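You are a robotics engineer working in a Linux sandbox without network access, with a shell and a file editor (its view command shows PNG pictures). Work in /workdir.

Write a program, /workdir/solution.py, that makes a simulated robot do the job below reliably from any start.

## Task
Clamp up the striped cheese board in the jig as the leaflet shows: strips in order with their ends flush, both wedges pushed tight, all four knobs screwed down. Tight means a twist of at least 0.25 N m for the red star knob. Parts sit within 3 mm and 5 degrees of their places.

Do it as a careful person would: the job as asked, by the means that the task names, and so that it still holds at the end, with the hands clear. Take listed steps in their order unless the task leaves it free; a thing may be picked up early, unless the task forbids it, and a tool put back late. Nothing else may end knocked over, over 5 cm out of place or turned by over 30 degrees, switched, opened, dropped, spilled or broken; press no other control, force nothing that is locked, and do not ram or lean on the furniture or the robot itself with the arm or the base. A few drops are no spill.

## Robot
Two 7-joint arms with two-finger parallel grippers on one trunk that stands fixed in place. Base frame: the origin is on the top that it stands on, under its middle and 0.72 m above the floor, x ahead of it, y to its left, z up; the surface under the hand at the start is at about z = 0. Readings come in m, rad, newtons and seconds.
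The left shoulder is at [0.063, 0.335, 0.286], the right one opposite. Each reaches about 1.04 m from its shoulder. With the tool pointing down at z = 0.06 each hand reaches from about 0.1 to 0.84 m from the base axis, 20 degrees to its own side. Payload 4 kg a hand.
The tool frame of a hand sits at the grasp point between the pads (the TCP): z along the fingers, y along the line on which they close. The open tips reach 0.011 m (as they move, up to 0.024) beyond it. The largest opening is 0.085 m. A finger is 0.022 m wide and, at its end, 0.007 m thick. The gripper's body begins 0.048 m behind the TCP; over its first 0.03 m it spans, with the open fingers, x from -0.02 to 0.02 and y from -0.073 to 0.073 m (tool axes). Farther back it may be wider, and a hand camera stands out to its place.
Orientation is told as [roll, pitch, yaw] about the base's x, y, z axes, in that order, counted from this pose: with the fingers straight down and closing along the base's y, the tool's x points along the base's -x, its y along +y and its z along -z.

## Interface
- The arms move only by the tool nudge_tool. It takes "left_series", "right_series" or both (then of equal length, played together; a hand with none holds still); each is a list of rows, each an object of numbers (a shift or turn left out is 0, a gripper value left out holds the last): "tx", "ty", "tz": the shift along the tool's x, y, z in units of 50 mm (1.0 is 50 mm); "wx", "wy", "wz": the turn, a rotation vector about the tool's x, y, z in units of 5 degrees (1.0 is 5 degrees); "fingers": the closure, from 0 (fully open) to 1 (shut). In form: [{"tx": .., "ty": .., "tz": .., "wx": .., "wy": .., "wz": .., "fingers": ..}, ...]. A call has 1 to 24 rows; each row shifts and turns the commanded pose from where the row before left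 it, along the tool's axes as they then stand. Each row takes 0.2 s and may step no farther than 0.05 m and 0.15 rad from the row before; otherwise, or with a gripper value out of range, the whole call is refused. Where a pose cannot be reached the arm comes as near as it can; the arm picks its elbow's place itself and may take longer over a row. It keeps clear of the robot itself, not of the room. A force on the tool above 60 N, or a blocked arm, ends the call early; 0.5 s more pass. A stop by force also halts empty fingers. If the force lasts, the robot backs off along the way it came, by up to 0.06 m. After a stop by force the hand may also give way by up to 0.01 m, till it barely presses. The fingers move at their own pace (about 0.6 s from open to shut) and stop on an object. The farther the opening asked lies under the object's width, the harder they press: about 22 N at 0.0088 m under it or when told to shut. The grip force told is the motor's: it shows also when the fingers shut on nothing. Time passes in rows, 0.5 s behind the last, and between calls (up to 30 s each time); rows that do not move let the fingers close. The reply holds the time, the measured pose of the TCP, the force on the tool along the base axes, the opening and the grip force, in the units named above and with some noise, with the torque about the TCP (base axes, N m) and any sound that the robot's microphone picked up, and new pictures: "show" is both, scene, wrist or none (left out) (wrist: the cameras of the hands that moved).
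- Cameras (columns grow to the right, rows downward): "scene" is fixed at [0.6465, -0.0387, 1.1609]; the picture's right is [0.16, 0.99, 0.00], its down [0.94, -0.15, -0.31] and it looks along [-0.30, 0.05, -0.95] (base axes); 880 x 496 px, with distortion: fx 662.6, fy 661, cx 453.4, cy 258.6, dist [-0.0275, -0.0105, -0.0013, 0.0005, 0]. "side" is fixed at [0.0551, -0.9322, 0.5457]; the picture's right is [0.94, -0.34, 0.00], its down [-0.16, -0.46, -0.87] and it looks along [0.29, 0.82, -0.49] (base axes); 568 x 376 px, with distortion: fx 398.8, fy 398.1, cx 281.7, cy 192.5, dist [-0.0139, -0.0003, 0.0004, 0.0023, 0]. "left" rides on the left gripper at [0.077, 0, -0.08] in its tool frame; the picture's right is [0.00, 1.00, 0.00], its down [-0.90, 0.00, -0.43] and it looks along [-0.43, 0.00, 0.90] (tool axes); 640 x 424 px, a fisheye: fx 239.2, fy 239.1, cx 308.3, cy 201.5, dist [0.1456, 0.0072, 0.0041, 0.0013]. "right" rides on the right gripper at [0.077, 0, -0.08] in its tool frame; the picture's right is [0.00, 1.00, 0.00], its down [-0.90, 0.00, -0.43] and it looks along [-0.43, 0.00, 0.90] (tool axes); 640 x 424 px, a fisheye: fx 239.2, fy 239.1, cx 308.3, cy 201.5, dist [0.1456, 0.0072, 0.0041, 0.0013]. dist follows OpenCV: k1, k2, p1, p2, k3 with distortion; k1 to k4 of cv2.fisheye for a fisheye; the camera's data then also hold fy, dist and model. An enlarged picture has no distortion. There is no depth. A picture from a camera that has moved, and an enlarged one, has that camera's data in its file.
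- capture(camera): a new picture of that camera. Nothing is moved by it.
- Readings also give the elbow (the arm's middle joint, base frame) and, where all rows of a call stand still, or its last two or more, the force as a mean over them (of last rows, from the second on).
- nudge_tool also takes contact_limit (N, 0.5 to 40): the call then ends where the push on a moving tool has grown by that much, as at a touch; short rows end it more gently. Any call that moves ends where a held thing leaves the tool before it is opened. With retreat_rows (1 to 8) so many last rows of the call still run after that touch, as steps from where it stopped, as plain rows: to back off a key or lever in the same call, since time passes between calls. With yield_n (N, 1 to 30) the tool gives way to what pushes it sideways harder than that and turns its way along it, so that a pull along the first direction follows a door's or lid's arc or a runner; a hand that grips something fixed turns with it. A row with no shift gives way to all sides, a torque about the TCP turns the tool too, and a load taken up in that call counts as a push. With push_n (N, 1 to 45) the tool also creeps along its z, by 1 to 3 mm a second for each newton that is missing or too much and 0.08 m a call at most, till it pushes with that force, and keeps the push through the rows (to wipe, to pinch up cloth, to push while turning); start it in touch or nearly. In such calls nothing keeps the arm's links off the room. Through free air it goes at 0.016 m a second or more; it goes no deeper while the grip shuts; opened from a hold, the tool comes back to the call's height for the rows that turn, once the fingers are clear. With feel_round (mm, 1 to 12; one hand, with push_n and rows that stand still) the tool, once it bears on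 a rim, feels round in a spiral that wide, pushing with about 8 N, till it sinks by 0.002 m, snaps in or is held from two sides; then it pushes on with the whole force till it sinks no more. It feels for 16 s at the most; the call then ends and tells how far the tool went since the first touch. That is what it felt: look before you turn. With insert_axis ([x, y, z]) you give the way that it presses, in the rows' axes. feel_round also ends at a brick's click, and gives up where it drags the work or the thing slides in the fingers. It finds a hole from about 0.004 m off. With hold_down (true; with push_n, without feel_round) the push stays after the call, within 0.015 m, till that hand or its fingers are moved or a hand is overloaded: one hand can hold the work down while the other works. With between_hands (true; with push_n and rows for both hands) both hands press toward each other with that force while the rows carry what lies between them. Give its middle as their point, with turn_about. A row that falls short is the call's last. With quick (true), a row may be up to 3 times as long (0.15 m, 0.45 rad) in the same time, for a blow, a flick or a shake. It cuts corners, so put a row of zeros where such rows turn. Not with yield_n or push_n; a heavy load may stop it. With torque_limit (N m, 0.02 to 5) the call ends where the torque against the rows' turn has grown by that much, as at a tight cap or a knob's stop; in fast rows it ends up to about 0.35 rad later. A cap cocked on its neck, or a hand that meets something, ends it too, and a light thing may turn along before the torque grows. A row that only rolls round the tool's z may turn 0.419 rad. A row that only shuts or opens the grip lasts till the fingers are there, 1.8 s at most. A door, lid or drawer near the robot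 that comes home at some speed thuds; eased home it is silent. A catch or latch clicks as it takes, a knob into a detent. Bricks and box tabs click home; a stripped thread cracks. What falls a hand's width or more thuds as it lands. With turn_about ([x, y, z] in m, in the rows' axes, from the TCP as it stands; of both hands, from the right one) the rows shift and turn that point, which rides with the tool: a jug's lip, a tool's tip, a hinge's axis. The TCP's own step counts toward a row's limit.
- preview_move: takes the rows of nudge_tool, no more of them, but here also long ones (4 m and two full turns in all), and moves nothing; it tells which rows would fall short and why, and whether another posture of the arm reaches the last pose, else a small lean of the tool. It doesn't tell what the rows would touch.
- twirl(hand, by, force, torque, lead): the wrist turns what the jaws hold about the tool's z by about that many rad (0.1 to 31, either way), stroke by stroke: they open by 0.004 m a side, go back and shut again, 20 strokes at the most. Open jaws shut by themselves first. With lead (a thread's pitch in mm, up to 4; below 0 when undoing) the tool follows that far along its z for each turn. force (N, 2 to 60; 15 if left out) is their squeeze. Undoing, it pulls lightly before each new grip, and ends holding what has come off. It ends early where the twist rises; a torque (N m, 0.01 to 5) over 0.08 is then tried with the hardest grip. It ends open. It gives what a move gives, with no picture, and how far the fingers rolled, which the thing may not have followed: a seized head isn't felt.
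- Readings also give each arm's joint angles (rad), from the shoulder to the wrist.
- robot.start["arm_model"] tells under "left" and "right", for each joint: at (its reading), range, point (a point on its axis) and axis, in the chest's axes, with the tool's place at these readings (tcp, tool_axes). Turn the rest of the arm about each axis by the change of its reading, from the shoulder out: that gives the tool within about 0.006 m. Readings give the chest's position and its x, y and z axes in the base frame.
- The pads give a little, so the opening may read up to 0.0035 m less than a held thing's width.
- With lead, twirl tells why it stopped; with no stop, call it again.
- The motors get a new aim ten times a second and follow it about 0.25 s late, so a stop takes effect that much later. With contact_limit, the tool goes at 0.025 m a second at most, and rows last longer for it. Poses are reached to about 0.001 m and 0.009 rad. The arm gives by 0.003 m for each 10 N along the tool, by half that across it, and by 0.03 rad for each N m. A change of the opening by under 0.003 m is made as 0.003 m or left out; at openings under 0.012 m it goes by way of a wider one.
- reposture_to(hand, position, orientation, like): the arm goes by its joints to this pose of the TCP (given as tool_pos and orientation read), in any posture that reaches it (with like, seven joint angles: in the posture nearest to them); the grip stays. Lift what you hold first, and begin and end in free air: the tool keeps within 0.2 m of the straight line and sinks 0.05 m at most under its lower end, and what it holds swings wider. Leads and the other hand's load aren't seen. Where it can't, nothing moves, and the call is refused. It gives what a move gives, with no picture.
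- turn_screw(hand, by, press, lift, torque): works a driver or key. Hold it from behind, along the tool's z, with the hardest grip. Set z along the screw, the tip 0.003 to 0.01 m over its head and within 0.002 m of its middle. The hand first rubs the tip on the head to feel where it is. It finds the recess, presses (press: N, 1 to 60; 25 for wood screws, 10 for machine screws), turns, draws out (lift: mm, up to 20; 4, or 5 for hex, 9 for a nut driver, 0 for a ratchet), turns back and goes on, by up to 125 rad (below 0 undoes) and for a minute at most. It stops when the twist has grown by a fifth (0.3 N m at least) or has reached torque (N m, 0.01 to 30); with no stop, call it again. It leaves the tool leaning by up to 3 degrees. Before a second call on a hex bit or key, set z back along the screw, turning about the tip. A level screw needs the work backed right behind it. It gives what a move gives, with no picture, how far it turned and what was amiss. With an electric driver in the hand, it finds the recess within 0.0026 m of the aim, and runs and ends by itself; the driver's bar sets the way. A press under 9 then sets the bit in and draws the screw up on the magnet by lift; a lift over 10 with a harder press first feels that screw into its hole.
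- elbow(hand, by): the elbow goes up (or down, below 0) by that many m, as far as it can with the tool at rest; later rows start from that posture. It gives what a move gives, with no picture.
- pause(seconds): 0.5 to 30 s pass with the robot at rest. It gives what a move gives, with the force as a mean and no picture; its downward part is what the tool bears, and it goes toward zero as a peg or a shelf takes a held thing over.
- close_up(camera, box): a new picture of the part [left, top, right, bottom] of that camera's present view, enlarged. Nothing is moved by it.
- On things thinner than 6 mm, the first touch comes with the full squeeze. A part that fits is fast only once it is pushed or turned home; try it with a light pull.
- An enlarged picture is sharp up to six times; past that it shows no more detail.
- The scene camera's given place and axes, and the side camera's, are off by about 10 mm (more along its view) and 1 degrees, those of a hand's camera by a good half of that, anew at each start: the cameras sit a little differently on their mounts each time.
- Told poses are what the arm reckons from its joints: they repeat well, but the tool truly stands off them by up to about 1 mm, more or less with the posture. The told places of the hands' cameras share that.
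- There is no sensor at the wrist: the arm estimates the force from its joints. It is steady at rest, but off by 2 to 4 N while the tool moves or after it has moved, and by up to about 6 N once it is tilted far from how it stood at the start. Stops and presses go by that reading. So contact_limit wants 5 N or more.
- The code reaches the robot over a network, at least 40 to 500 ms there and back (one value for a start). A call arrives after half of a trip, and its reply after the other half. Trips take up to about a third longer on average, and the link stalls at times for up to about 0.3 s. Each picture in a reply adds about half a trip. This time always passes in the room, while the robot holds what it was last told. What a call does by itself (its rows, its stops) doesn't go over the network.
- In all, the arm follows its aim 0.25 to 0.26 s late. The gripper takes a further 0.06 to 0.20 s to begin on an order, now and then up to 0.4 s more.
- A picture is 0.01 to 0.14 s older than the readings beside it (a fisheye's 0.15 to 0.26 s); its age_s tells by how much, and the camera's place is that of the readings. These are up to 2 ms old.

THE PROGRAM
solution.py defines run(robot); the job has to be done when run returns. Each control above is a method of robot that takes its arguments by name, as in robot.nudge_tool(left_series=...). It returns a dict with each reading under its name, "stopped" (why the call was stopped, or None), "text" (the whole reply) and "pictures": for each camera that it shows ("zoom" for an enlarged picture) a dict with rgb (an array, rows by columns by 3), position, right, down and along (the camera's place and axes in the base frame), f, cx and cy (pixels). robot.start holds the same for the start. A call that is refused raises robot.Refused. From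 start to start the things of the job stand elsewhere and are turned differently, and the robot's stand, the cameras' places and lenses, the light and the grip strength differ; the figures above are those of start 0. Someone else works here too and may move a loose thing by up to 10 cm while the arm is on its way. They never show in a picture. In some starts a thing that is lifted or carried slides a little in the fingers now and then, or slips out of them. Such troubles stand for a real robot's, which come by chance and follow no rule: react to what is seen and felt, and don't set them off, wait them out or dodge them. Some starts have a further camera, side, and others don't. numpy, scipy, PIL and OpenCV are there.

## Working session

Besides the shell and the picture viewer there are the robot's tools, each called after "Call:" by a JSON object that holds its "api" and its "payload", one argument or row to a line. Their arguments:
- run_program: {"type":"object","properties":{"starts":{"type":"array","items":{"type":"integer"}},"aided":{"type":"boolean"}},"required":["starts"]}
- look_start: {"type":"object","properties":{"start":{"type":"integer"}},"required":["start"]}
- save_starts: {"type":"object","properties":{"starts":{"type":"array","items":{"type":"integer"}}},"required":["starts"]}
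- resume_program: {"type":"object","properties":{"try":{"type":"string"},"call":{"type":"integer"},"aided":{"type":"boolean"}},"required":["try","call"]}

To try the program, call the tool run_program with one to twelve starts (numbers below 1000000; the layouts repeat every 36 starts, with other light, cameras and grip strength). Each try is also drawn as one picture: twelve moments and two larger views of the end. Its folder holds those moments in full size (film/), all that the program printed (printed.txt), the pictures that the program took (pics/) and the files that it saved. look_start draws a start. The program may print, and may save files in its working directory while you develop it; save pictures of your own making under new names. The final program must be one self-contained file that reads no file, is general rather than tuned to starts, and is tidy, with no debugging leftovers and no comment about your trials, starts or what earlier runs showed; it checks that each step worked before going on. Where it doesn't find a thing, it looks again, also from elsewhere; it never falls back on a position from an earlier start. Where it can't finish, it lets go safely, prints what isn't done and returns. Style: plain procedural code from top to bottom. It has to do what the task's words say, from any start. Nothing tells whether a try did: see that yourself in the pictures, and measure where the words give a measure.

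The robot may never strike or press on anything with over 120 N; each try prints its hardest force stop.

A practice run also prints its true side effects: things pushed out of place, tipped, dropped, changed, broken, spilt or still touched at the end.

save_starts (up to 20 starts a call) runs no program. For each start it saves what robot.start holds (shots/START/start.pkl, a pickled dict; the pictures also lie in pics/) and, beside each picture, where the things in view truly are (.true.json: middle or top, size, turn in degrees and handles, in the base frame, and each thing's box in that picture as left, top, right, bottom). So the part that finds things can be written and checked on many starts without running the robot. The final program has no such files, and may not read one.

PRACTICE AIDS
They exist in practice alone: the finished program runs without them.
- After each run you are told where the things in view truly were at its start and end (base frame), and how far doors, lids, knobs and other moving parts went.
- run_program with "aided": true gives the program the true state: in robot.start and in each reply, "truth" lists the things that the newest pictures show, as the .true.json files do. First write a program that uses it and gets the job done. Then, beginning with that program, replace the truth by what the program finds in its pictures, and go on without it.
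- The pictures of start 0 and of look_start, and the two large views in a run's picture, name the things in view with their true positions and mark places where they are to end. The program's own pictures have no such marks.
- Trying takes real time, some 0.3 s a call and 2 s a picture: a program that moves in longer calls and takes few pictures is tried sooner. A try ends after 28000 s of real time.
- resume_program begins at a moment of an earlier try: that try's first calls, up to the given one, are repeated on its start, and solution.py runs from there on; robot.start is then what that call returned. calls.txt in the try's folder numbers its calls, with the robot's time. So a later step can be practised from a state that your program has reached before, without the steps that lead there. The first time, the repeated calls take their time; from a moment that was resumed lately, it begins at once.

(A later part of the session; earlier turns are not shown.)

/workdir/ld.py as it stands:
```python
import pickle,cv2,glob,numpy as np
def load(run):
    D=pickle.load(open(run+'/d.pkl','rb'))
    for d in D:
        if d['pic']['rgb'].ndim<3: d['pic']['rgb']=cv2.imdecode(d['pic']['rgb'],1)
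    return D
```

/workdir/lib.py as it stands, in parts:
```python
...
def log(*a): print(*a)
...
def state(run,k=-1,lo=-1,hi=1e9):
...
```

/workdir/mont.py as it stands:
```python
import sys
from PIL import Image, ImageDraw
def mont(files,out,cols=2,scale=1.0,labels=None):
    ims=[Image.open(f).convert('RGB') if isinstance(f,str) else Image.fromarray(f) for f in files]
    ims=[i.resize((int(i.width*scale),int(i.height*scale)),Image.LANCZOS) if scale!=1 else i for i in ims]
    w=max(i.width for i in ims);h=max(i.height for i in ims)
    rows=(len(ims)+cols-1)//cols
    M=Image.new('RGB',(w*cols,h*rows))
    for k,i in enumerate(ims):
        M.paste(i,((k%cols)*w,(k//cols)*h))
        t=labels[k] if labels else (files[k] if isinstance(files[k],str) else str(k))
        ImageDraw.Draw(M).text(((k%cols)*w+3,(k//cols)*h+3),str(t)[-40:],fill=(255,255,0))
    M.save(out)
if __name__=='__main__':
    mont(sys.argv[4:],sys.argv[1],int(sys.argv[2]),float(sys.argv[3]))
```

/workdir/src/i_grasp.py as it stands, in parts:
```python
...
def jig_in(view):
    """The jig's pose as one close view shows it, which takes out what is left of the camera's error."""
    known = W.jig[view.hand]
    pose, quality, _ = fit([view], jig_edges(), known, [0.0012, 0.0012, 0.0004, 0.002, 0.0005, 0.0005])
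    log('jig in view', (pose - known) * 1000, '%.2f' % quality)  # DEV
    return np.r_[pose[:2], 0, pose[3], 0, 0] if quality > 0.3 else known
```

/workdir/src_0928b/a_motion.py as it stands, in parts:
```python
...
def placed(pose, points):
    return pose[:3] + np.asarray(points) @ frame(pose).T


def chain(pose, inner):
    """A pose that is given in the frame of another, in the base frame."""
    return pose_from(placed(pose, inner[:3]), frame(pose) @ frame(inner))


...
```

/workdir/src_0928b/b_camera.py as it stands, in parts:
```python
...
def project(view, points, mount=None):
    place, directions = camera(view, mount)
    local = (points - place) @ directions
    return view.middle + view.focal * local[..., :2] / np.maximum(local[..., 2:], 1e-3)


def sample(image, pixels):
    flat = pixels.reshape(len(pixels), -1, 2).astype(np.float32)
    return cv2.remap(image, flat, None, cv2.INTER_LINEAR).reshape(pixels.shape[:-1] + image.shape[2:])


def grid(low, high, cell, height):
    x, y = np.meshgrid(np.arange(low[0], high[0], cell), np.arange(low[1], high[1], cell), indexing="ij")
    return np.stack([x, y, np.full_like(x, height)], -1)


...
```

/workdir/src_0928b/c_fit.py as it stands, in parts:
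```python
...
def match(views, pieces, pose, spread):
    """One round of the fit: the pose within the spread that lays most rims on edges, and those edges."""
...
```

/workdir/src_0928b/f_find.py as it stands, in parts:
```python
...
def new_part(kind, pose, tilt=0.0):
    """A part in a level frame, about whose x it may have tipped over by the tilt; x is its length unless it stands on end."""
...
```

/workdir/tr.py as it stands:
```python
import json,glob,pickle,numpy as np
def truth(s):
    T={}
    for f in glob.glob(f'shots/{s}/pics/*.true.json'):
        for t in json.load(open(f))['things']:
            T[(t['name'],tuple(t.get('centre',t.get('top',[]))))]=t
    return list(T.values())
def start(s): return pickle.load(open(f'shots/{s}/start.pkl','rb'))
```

View /workdir/v/a.png

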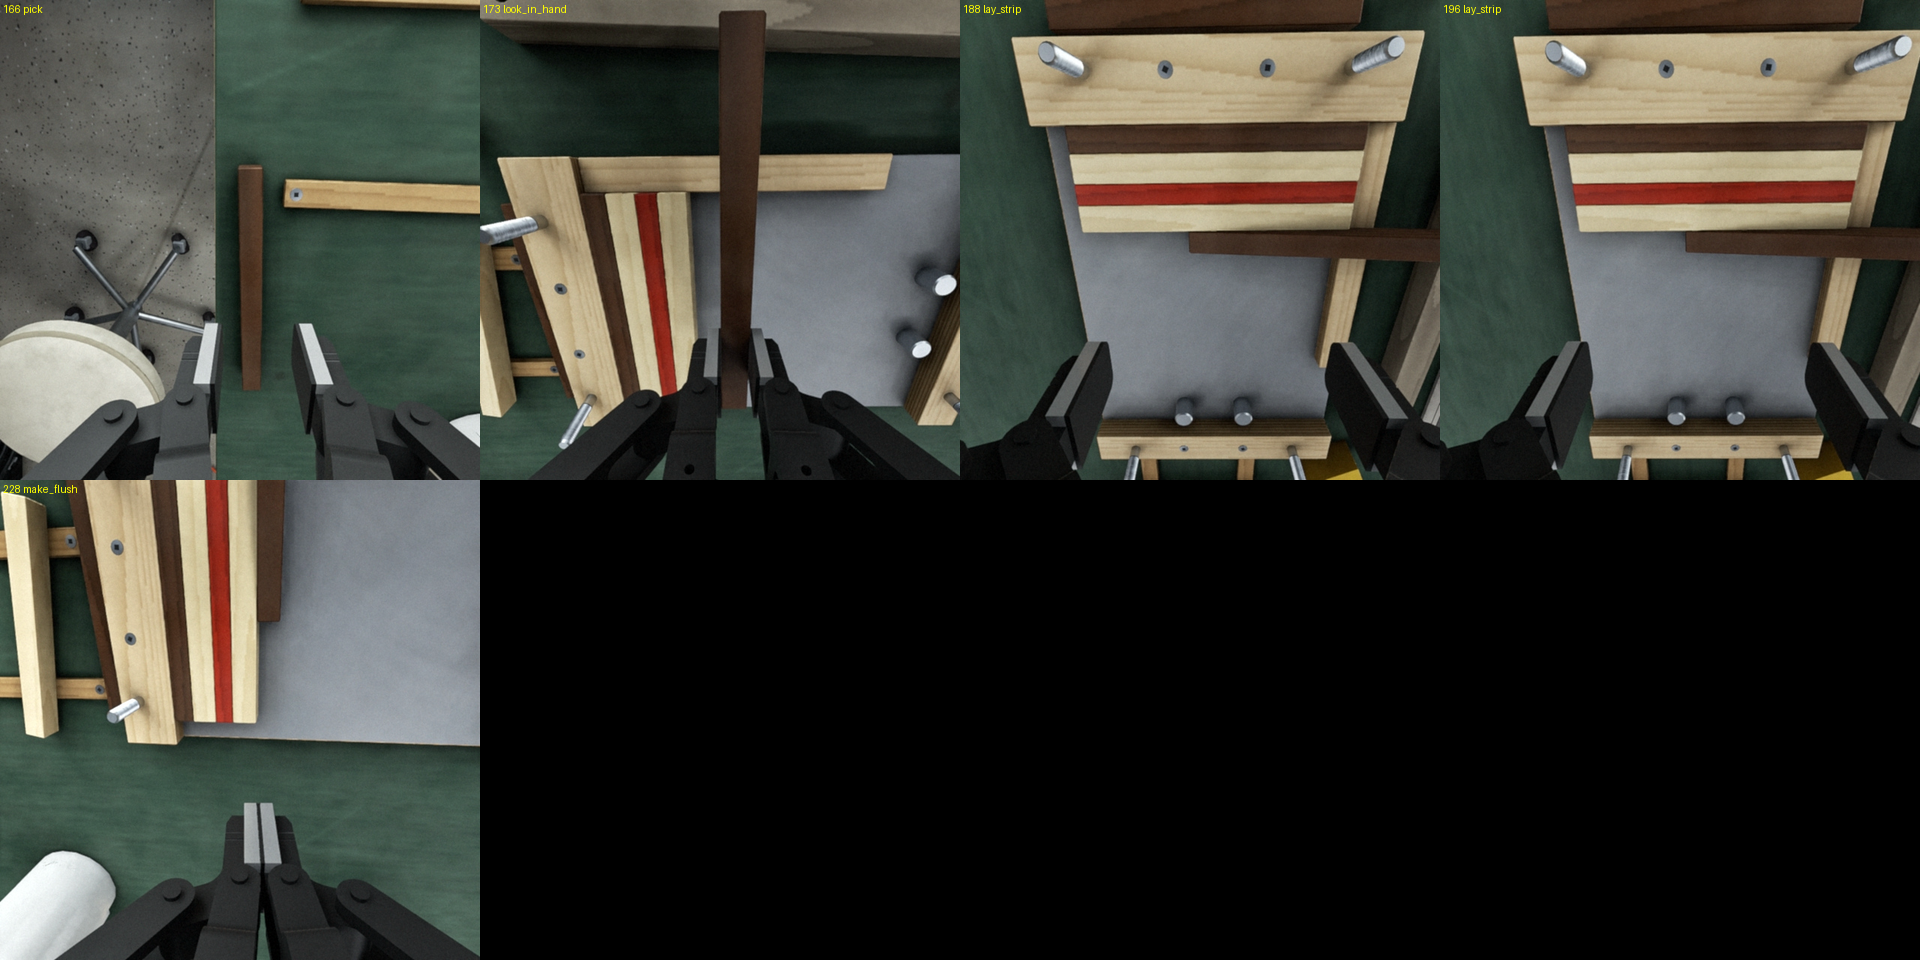

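```bash
cd /workdir; python - <<'E'
import glob,re
v=[]
for f in glob.glob('runs/03[89]_*/log.txt')+glob.glob('runs/04[0-3]_*/log.txt'):
    L=open(f).read().splitlines()
    for i,l in enumerate(L):
        m=re.search(r's slid (-?[\d.]+) ([\d.]+) ([\d.]+)$',l)
        if m: v.append((float(m.group(2)),float(m.group(1)),f[5:-8],l.split()[0],L[i+1].split()[4],re.findall(r'\] ([\d.]+)',L[i+1])))
v.sort();print(len(v))
for a in v[:14]: print(a)
print(sorted([(a[1],a[2],a[3],a[4]) for a in v if abs(a[1])>7]))
E
cat > t40.py <<'E'
from lib import *
import lib;lib.log=lambda *a:None
def steps_on(part, view):
    x = part.size[0] / 2 - 0.004
    line = project(view, placed(part.pose, grid([-x, -0.002], [x, 0.0021], 0.0004, part.size[2] / 2)))
    tones, clear = sample(view.tones, np.clip(line, 0, len(view.tones) - 1)).mean(1), sample(view.clear, line).min(1) > 0.99
    c=np.linalg.norm(tones[6:] - tones[:-6], axis=1)*(clear[6:] & clear[:-6])
    return c.max(),clear.mean(),c.argmax()*0.4-x*1000
out=[]
for run in sorted(glob.glob('runs/03[89]_*')+glob.glob('runs/043_*')):
    V={int(v.tag.split()[0]):v for v in state(run,-1,60,700) if v.tag.split()[1] in('lay_strip','make_flush')}
    for l in open(run+'/log.txt'):
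        m=re.match(r'(\d+) \d+s seen (\w+) \[(.*?)\] ([\d.]+) True',l)
        if m and int(m.group(1)) in V:
            v=V[int(m.group(1))];p=new_part(m.group(2),chain(jig_in(v),np.array(m.group(3).split(),float)/1000))
            out.append((*np.round(steps_on(p,v),2),run[5:],v.tag,m.group(2),m.group(4)))
out.sort(reverse=True);print(len(out))
for o in out[:30]: print(*o)
print(np.percentile([o[0] for o in out],[50,90,95]))
E
timeout 560 python t40.py
```

```text
792
(0.017976025, -23.4, '040_start112', '258', 'maple', ['0.31', '0.31'])
(0.031211944, -22.0, '043_start79', '542', 'caul', ['0.51', '0.54'])
(0.046679184, -22.0, '043_start82', '173', 'walnut', ['0.34', '0.43'])
(0.29955167, 3.6, '043_start77', '330', 'maple', ['0.61', '0.61'])
(0.32552642, -1.6, '039_start69', '334', 'walnut', ['0.61', '0.68'])
(0.331243, -16.4, '039_start63', '425', 'maple', ['0.42', '0.70'])
(0.3373436, 6.0, '042_start122', '402', 'maple', ['0.46', '0.46'])
(0.33995968, 9.2, '043_start75', '361', 'maple', ['0.34', '0.34'])
(0.3612351, 5.8, '038_start50', '349', 'maple', ['0.37', '0.39'])
(0.39287502, -1.6, '038_start52', '177', 'walnut', ['0.58', '0.73'])
(0.40700188, -23.0, '039_start71', '396', 'maple', ['0.71', '0.60'])
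(0.41788003, 3.4, '040_start113', '313', 'maple', ['0.48', '0.48'])
(0.41841045, 1.0, '039_start70', '374', 'maple', ['0.49', '0.49'])
(0.42706186, -1.8, '038_start55', '311', 'maple', ['0.65', '0.65'])
[(-23.4, '040_start112', '258', 'maple'), (-23.0, '039_start71', '396', 'maple'), (-22.0, '043_start79', '542', 'caul'), (-22.0, '043_start82', '173', 'walnut'), (-16.4, '039_start63', '425', 'maple'), (7.6, '039_start61', '191', 'maple'), (8.0, '040_start112', '1130', 'caul'), (8.2, '038_start53', '409', 'maple'), (8.4, '043_start82', '691', 'caul'), (8.8, '042_start122', '299', 'maple'), (9.0, '043_start77', '164', 'maple'), (9.2, '043_start75', '361', 'maple'), (9.2, '043_start77', '100', 'maple'), (9.4, '042_start115', '778', 'caul'), (9.6, '039_start71', '123', 'padauk'), (10.0, '038_start48', '241', 'maple'), (11.2, '042_start120', '142', 'maple'), (11.8, '039_start67', '150', 'maple'), (12.6, '038_start49', '441', 'bar'), (13.0, '039_start67', '493', 'caul'), (14.6, '038_start49', '334', 'walnut')]
165
0.47 1.0 -6.4 043_start82 204 lay_strip walnut 0.74
0.47 1.0 -7.2 043_start82 188 lay_strip walnut 0.69
0.46 1.0 -7.2 043_start82 196 lay_strip walnut 0.73
0.45 0.84 -16.4 043_start82 228 make_flush walnut 0.79
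0.43 0.86 -13.6 043_start82 212 make_flush walnut 0.73
0.43 0.85 -15.2 043_start82 220 make_flush walnut 0.81
0.11 1.0 24.8 043_start75 301 lay_strip padauk 1.29
0.11 1.0 5.6 043_start76 341 lay_strip padauk 1.47
0.1 1.0 31.6 043_start79 88 lay_strip walnut 1.24
0.1 1.0 -2.8 043_start76 192 lay_strip walnut 1.29
0.09 1.0 71.2 043_start83 292 lay_strip padauk 1.46
0.09 1.0 -2.0 043_start75 88 lay_strip walnut 1.23
0.09 1.0 -7.2 043_start80 142 lay_strip padauk 1.34
0.09 1.0 -7.2 043_start72 301 lay_strip padauk 1.40
0.09 1.0 -73.2 043_start83 138 lay_strip padauk 1.50
0.09 0.99 -3.6 043_start74 138 lay_strip padauk 1.40
0.09 0.94 -22.8 043_start78 88 lay_strip walnut 1.34
0.09 0.87 -2.8 043_start74 88 lay_strip walnut 1.38
0.08 1.0 48.4 043_start75 406 lay_strip walnut 1.19
0.08 1.0 31.6 043_start72 246 lay_strip walnut 1.26
0.08 1.0 7.6 043_start83 355 lay_strip walnut 1.26
0.08 1.0 5.2 043_start82 429 lay_strip bar 1.23
0.08 1.0 -5.2 043_start79 369 lay_strip walnut 1.16
0.08 1.0 -8.4 043_start83 88 lay_strip walnut 1.39
0.08 1.0 -8.4 043_start76 389 lay_strip walnut 1.43
0.08 1.0 -24.8 043_start78 142 lay_strip padauk 1.39
0.08 1.0 -35.2 043_start75 248 lay_strip walnut 1.29
0.08 0.9 -9.6 043_start72 435 lay_strip bar 1.39
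0.08 0.7 26.8 043_start74 410 make_flush walnut 1.34
0.07 1.0 26.0 043_start74 402 lay_strip walnut 1.37
[0.06 0.09 0.1 ]
```

```bash
cd /workdir && wc -l src/*.py && cat t40.py && cat src/j_lay.py
```

```text
   245 src/a_motion.py
    78 src/b_camera.py
    92 src/c_fit.py
    64 src/d_jig.py
   353 src/f_find.py
   157 src/g_space.py
   115 src/h_survey.py
   540 src/i_grasp.py
   362 src/j_lay.py
    78 src/m_run.py
   123 src/z_dev.py
  2207 total
from lib import *
import lib;lib.log=lambda *a:None
def steps_on(part, view):
    x = part.size[0] / 2 - 0.004
    line = project(view, placed(part.pose, grid([-x, -0.002], [x, 0.0021], 0.0004, part.size[2] / 2)))
    tones, clear = sample(view.tones, np.clip(line, 0, len(view.tones) - 1)).mean(1), sample(view.clear, line).min(1) > 0.99
    c=np.linalg.norm(tones[6:] - tones[:-6], axis=1)*(clear[6:] & clear[:-6])
    return c.max(),clear.mean(),c.argmax()*0.4-x*1000
out=[]
for run in sorted(glob.glob('runs/03[89]_*')+glob.glob('runs/043_*')):
    V={int(v.tag.split()[0]):v for v in state(run,-1,60,700) if v.tag.split()[1] in('lay_strip','make_flush')}
    for l in open(run+'/log.txt'):
        m=re.match(r'(\d+) \d+s seen (\w+) \[(.*?)\] ([\d.]+) True',l)
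        if m and int(m.group(1)) in V:
            v=V[int(m.group(1))];p=new_part(m.group(2),chain(jig_in(v),np.array(m.group(3).split(),float)/1000))
            out.append((*np.round(steps_on(p,v),2),run[5:],v.tag,m.group(2),m.group(4)))
out.sort(reverse=True);print(len(out))
for o in out[:30]: print(*o)
print(np.percentile([o[0] for o in out],[50,90,95]))


# ---------------------------------------------------------------- the strips and the bar


def strip_home(index):
    widths = [KINDS[kind][2] for kind in ORDER]
    return np.r_[0, FENCE - sum(widths[:index]) - widths[index] / 2, FLOOR + KINDS[ORDER[index]][3] / 2, 0, 0, 0]


def record(part, place):
    part.pose = chain(W.jig["left"], place)
    W.laid.append(part)


def seen_in_jig(part, view, spread, shifts=()):
    """Where a view shows a part that has been put in, in the jig's frame; None where it does not show it."""
    jig, seen, finds = jig_in(view), new_part(part.kind, np.zeros(6)), []
    for shift in (0, *shifts):
        guess = chain(jig, within(part.pose, W.jig["left"]) + [shift, 0, 0, 0, 0, 0])
        seen.pose, quality, _ = fit([view], halved(part_edges(seen)), guess, spread)
        colour = top_colour(seen, [view])
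        finds.append((quality + 0.7 * colour - 0.04 * bool(shift), quality > 0.25 and colour > 0.3, within(seen.pose, jig)))
    _, good, place = max(finds, key=lambda find: find[0])
    log('seen', part.kind, place * 1000, '%.2f' % _, good)  # DEV
    return place if good else None


def view_over(x, y):
    """A picture from over a point of the jig, by the hand that gets there most easily."""
    poses = [(hand, for_arm(hand, chain(chain(W.jig[hand], np.r_[x, y, 0.135, yaw, 0, 0]), np.r_[0.055, 0, 0, 0, 0, 0])))
             for hand in OTHER for yaw in (PI / 2, -PI / 2)]
    for hand, pose in sorted(poses, key=lambda way: strain(*way) + np.abs(way[1] - W.aim[way[0]]) @ [3, 3, 3, 0.1, 0, 0]):
        if travel(hand, pose, opening=0.085):
            return snap(hand)
    raise RuntimeError("the jig is out of reach")


def give_up_on(part):
    """Count a part as loose again."""
    log('GIVE UP ON', part.kind)  # DEV
    drop_from(W.laid, part)
    W.stale = True


def put_strip(kind, home):
    """Set a strip down beside the pack, with its end at the stop where that reaches so far; gives the strip."""
    if kind == "bar":
        goal = home + [0, -0.0105, 0.0045, 0, 0, 0]
    else:
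        goal = home + [-0.005 if home[1] > -0.045 else -0.003, -0.018, 0, 0, 0, 0]
    hand, pose, jig = bring(kind, goal, 0.045)
    if hand is None or not set_down(hand, pose, 0.0 if kind == "bar" else 0.006):
        return None
    if home[1] > -0.045 and not slide_held(hand, 0.011 * frame(jig)[:, 0], 5):
        return None
    part = release(hand)
    part.pose = chain(W.jig["left"], np.r_[0, goal[1], home[2:]])
    W.parts.append(part)
    move(hand, raised(W.aim[hand], 0.05))
    return part


def lies_ready(part, kind, home):
    """Whether a loose part is of this kind and stands on the jig's floor where a push brings it home."""
    off = within(part.pose, W.jig["left"]) - home
    return (part.kind == kind and not part.tilt and -0.02 < off[0] < 0.002 + 0.02 * (kind == "bar") and -0.05 < off[1] < 0.003
            and abs(off[2]) < 0.003 and abs(wrap(off[3], PI)) < 0.15)


def lay_strip(index):
    """Put the next strip into the jig and push it up against the pack."""
    kind, home = ORDER[index], strip_home(index)
    ready = [part for part in strays() if lies_ready(part, kind, home) and not part.pushed]
    part = ready[0] if ready and len(strays()) == 1 else put_strip(kind, home)
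    if part is None:
        return
    for _ in range(3):
        now = within(part.pose, W.jig["left"])
        gap = home[1] - now[1] + 0.05 * abs(wrap(now[3], PI))
        tip = np.r_[now[0], home[1] - gap - part.size[1] / 2 - 0.015, FLOOR + 0.003, PI / 2, 0, 0]
        hand, came = push(part, tip, np.array([0, gap + 0.004, 0]), 0.085, 7)
        if came is None:
            part.pushed = True
            return
        part.pose = chain(W.jig["left"], home + [now[0], 0, 0, 0, 0, 0])
        seen = seen_in_jig(part, snap(hand), [0.003, 0.0025, 0.0004, 0.01, 0.002, 0.002], (-0.008, -0.016, -0.024, 0.008, 0.016))
        if seen is None or came - gap < 0.0012:
            break
        part.pose = chain(W.jig["left"], seen)
        borne = came - gap < 0.0062 and abs(seen[1] - home[1]) < 0.002 and abs(wrap(seen[3], PI)) < 0.015
        if borne and make_flush(part, home, seen):
            drop_from(W.parts, part)
            record(part, home)
            return
    log('NOT HOME', kind)  # DEV
    W.stale = True


def make_flush(part, home, seen):
    """Push a strip along where its ends stand out; False where they still do."""
    for _ in range(3):
        if seen is None or abs(seen[0]) < 0.0015:
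            break
        end = np.sign(seen[0])
        part.pose = chain(W.jig["left"], home + [seen[0], 0, 0, 0, 0, 0])
        tip = np.r_[seen[0] + end * 0.096, home[1] - 0.002, 0.031, 0, 0, 0]
        free = part.kind == "bar"
        hand, came = push(part, tip, np.array([-end * (0.005 + abs(seen[0])), 0, 0]), 0.0, 6, bears=not free)
        if came is None:
            break
        part.pose = chain(W.jig["left"], home)
        seen = seen_in_jig(part, snap(hand), [0.003, 0.001, 0.0004, 0.004, 0.002, 0.002])
    return seen is not None and abs(seen[0]) < 0.0025


# ---------------------------------------------------------------- the wedges


def wedge_place(end, distance, gap=0.0):
    """A wedge that comes from one end of the jig, with its flank along the bar."""
    bar = strip_home(len(ORDER) - 1)
    return np.r_[end * distance, bar[1] - 0.009 - 0.0082 - gap, FLOOR + 0.016, TAPER if end < 0 else PI - TAPER, 0, 0]


def drive(hand, goal):
    """Push the held wedge along the bar until the hand has truly come to the goal, against the arm's give."""
    heading = np.r_[frame(W.jig[hand])[:, 0], 0, 0, 0]
    going = move(hand, goal, step=0.002, contact_limit=15, settle=1)
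    for _ in range(4):
        short = (goal - measured(hand)) @ heading
        log('drive %.1f' % (short * 1000), W.read[hand + '_contact_force'])  # DEV
        if abs(short) < 0.0003 or not going:
            break
        going = move(hand, W.aim[hand] + 0.9 * short * heading, step=0.002, contact_limit=15, settle=1)
    move(hand, W.aim[hand] + 0.6 * ((measured(hand) - W.aim[hand]) @ heading) * heading)


def insert_wedge(end):
    """Set a wedge down behind the bar and push it in between the bar and its peg."""
    hand, pose, jig = bring("wedge", wedge_place(end, 0.055, 0.002), 0.045)
    if hand is None or not set_down(hand, pose):
        return
    pose[2] = measured(hand)[2] + 0.0005
    move(hand, raised(pose, 0.001), pose + np.r_[frame(jig) @ [-end * 0.02, 0.0005, 0], 0, 0, 0], step=0.004)
    drive(hand, pose + np.r_[frame(jig) @ [-end * (0.055 - WEDGE_IN), 0.0008, 0], 0, 0, 0])
    if holding(hand):
        record(release(hand, 0.008), wedge_place(end, WEDGE_IN))
    move(hand, raised(W.aim[hand], HOVER))


def shift_wedge(part, by):
    """Take hold of a wedge that is in, and move it along the bar."""
    plan = choose([part], None, across=False)
    if plan is None:
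        return
    hand, _, hold, opening = plan
    pose = for_arm(hand, chain(chain(W.jig[hand], within(part.pose, W.jig["left"])), hold))
    if travel(hand, raised(pose, HOVER), opening=opening) and move(hand, raised(pose, 0.02)) and touch_down(hand, pose):
        move(hand, opening=0.0)
        along = frame(W.jig[hand])[:, 0]
        drive(hand, W.aim[hand] + np.r_[along * (by + (measured(hand) - W.aim[hand])[:3] @ along), 0, 0, 0])
        move(hand, opening=opening)
    move(hand, raised(W.aim[hand], HOVER))


def pack_places(view, indices):
    """The places of these strips as a view shows them, by their numbers."""
    places = {i: seen_in_jig(W.laid[i], view, [0.003 + 0.002 * (ORDER[i] == "bar"), 0.001, 0.0004, 0.004, 0.002, 0.002]) for i in indices}
    return {i: place for i, place in places.items() if place is not None}


def seen_wedge(part, view):
    """Where a view shows a wedge that has been put in; None where it is not there or does not stand flat."""
    seen = refine("wedge", part.pose, FLOOR, [view])
    log('stands', seen.tilt, seen.pose[4], seen.score)  # DEV
    return None if seen.tilt or abs(seen.pose[4]) > 0.1 else seen_in_jig(part, view, [0.003, 0.001, 0.0005, 0.02, 0.005, 0.005])


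def tighten_wedges():
    """Look at the wedges, and at the pack while no caul hides it, and put right what is not in its place."""
    wedges, covered = W.laid[12:14], len(W.laid) > 14
    for tries in range(12):
        view = view_over(0, -0.085)
        places = [seen_wedge(part, view) for part in wedges]
        for part, place in zip(wedges, places):
            if place is not None:
                part.pose = chain(W.jig["left"], wedge_place(np.sign(place[0]), abs(place[0])))
            elif len(W.laid) > 16:
                raise RuntimeError("a wedge has been knocked out")
            else:
                for other in [part] + W.laid[14:]:
                    give_up_on(other)
                return
        errors = [np.copysign(WEDGE_IN, place[0]) - place[0] for place in places]
        worst, slack = np.argmax(np.abs(errors)), 0.001 * (tries > 5) + 0.0004 * covered
        if abs(errors[worst]) > 0.0009 + slack:
            shift_wedge(wedges[worst], errors[worst])
            continue
        strips = {} if covered else pack_places(view, range(7, 12))
        if not covered and all(abs(place[0]) < 0.0016 + slack for place in strips.values()):
            strips = pack_places(view_over(0, 0.045), range(7))
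        if all(abs(place[0]) < 0.0016 + slack for place in strips.values()):
            W.shaken = False
            return
        index = max(strips, key=lambda i: abs(strips[i][0]))
        make_flush(W.laid[index], strip_home(index), strips[index])
    raise RuntimeError("the pack does not come tight and flush")


# ---------------------------------------------------------------- the cauls and the knobs


def creep_to(hand, pose):
    """Come to a pose more exactly than one move does, each time from the same side; gives what had to be added to the order."""
    extra, error = np.zeros((2, 6))
    for _ in range(4):
        extra += error * [0.5, 0.5, 0, 0.5, 0.5, 0.5]
        detour = pose + extra + [0.003, 0.003, 0.005, 0.025, 0, 0]
        move(hand, detour, detour, pose + extra, settle=1)
        error = pose - measured(hand)
        log('creep', error * 1000)  # DEV
        if np.abs(error[:2]).max() < 0.0005 and abs(error[3]) < 0.0025:
            break
    return extra


def lower_onto(hand, pose, slack):
    """Lower the held part over its studs, and feel for them where it stays higher than the slack; gives how high it stays."""
    touch_down(hand, raised(pose, -0.004))
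    log('onto', (measured(hand) - pose) * 1000, W.read[hand + '_contact_force'])  # DEV
    if holding(hand) and measured(hand)[2] > pose[2] + slack:
        move(hand, push_n=8, feel_round=5)
        W.aim[hand] = measured(hand)
        log('felt', (measured(hand) - pose) * 1000, W.read[hand + '_contact_force'])  # DEV
    return measured(hand)[2] - pose[2]


def take_back(hand):
    """Lift a part that has not gone on, and put it down for a new hold."""
    move(hand, raised(W.aim[hand], 0.03), step=0.004)
    set_aside(hand)


def press_on(part, x, y, top, limit):
    """Come down on a part with the shut fingers; gives how far over the expected top they bear, and less than zero where it is not there."""
    came = push(part, np.r_[x, y, top + 0.044, 0, 0, 0], np.array([0, 0, -0.044]), 0.0, limit)[1]
    return np.inf if came is None else 0.044 - came


def press_caul(part, x):
    """Press on a caul at either end in turn; True once both ends lie on the strips."""
    down = []
    while down[-2:] != [True, True] and len(down) < 6:
        down.append(abs(press_on(part, x, 0.105 * (-1) ** len(down), PACK + 0.024, 18)) < 0.003)
    return down[-2:] == [True, True]


def fit_caul(end):
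    """Lower a caul over a pair of studs."""
    home = np.r_[end * STUD_X, 0, PACK + 0.012, PI / 2, 0, 0]
    hand, pose, _ = bring("caul", home, 0.052)
    if hand is None:
        return
    part = W.held[hand]
    height = lower_onto(hand, pose + creep_to(hand, raised(pose, 0.045)), 0.004)
    if holding(hand) and height > 0.015:
        take_back(hand)
        return
    if holding(hand):
        release(hand, 0.012)
    record(part, home)
    move(hand, raised(W.aim[hand], HOVER), settle=1)
    seen = seen_in_jig(part, snap(hand), [0.001, 0.001, 0.004, 0.004, 0.02, 0.002])
    if (seen is None or height > 0.003 or seen[2] + STUD_Y * abs(seen[4]) > home[2] + 0.0035) and not press_caul(part, home[0]):
        give_up_on(part)


def roll(hand, angle, step, opening, **options):
    """Set the fingers, then turn the hand about its own axis, clockwise seen from above; False where it was stopped."""
    count = int(abs(angle) / step) + 1
    rows = [{"fingers": 1 - opening / 0.085}] + [{"wz": float(np.degrees(angle) / 5 / count)} for _ in range(count)]
    stopped = call("nudge_tool", **{hand + "_series": rows}, **options)["stopped"]
    W.aim[hand] = measured(hand) if stopped else W.aim[hand] - [0, 0, 0, angle, 0, 0]
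    if stopped or 0 < angle < 2: log('roll %.2f' % angle, stopped and stopped[:40], within(measured(hand), W.jig[hand]) * 1000, opening_of(hand), W.read[hand + '_contact_force'], W.read[hand + '_ft_torque'][2], W.read[hand + '_joint angles'][2::4])  # DEV
    return not stopped


def stroke(hand, angle, step):
    """Grip a knob, turn it, let go and turn back; False where the torque ended the stroke."""
    start = W.aim[hand]
    free = roll(hand, angle, step, 0.0, torque_limit=TORQUE)
    roll(hand, W.aim[hand][3] - start[3], step, 0.055)
    if not free:
        move(hand, start)
    return free


def knob_turn(hand, part):
    """How a knob between the open fingers is turned; not a number where the camera does not make it out."""
    view = snap(hand)
    fits = [fit([view], part_edges(part), part.pose + [0, 0, 0, k * LOBE / 4, 0, 0], [0.002, 0.002, 0.002, 0.15, 0.005, 0.005]) for k in range(4)]
    pose, quality, _ = max(fits, key=lambda found: found[1])
    log('knob turn %.3f' % wrap(pose[3], LOBE), (pose - part.pose)[:3] * 1000, np.round([f[1] for f in fits], 2))  # DEV
    return pose[3] if quality > 0.25 else np.nan


def over_knob(hand, place, yaw):
    """The pose of a hand that has a knob between its fingers, at a place in the jig."""
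    return np.r_[placed(W.jig[hand], place[:3] + [0, 0, 0.02]), yaw, 0, 0]


def run_down(hand, part):
    """Screw down a knob that lies between the open fingers until it is seen to follow them no more, and feel how high it stands."""
    home = within(part.pose, W.jig["left"])
    touch_down(hand, over_knob(hand, home, W.aim[hand][3]), 15)
    for _ in range(int((part.height - 0.0005) / (0.4 * PITCH))):
        if not stroke(hand, 2 * LOBE, 0.419):
            break
    angles, still = [knob_turn(hand, part)], False
    while not still and len(angles) < 10:
        stroke(hand, 1.5 * LOBE, 0.12)
        angles.append(knob_turn(hand, part))
        still = len(angles) > 2 and np.all(np.abs(wrap(np.diff(angles[-3:]), LOBE)) < 0.2)
    move(hand, raised(W.aim[hand], HOVER))
    rest(hand)
    part.height = min(press_on(part, home[0], home[1], home[2] + 0.011, 6), THREAD)
    part.tight = still and abs(part.height) < 0.003
    if part.height < -0.004:
        give_up_on(part)


def fit_knob(home):
    """Put a knob on a stud and run it down to the caul."""
    hand, pose, jig = bring("knob", home, 0.03)
    if hand is None:
        return
    part = W.held[hand]
    pose = np.r_[placed(jig, home[:3]) - turn([0, 0, pose[3]]) @ part.grip[:3], pose[3], 0, 0]
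    move(hand, raised(pose, 0.021), settle=1)
    if lower_onto(hand, pose, 0.01) > 0.0128:
        take_back(hand)
    if holding(hand):
        W.held[hand] = None
        record(part, home)
        roll(hand, LOBE, 0.2, 0.0)
        roll(hand, -2 * LOBE, 0.2, 0.055)
        stroke(hand, 2 * LOBE, 0.419)
        part.height = THREAD - 0.6 * PITCH
        run_down(hand, part)


def tighten_knob(part):
    """Try a knob once more with the torque, as its neighbour may have eased it."""
    home = within(part.pose, W.jig["left"])
    poses = [(hand, over_knob(hand, home, bearing(hand, part.pose) - PI + LOBE)) for hand in OTHER]
    part.tight = False
    for hand, pose in sorted(poses, key=lambda way: strain(*way)):
        if travel(hand, raised(pose, HOVER), opening=0.055) and move(hand, raised(pose, 0.03)) and touch_down(hand, pose):
            run_down(hand, part)
            return
        move(hand, np.r_[W.aim[hand][:2], max(W.aim[hand][2], pose[2] + HOVER), W.aim[hand][3:]])
```

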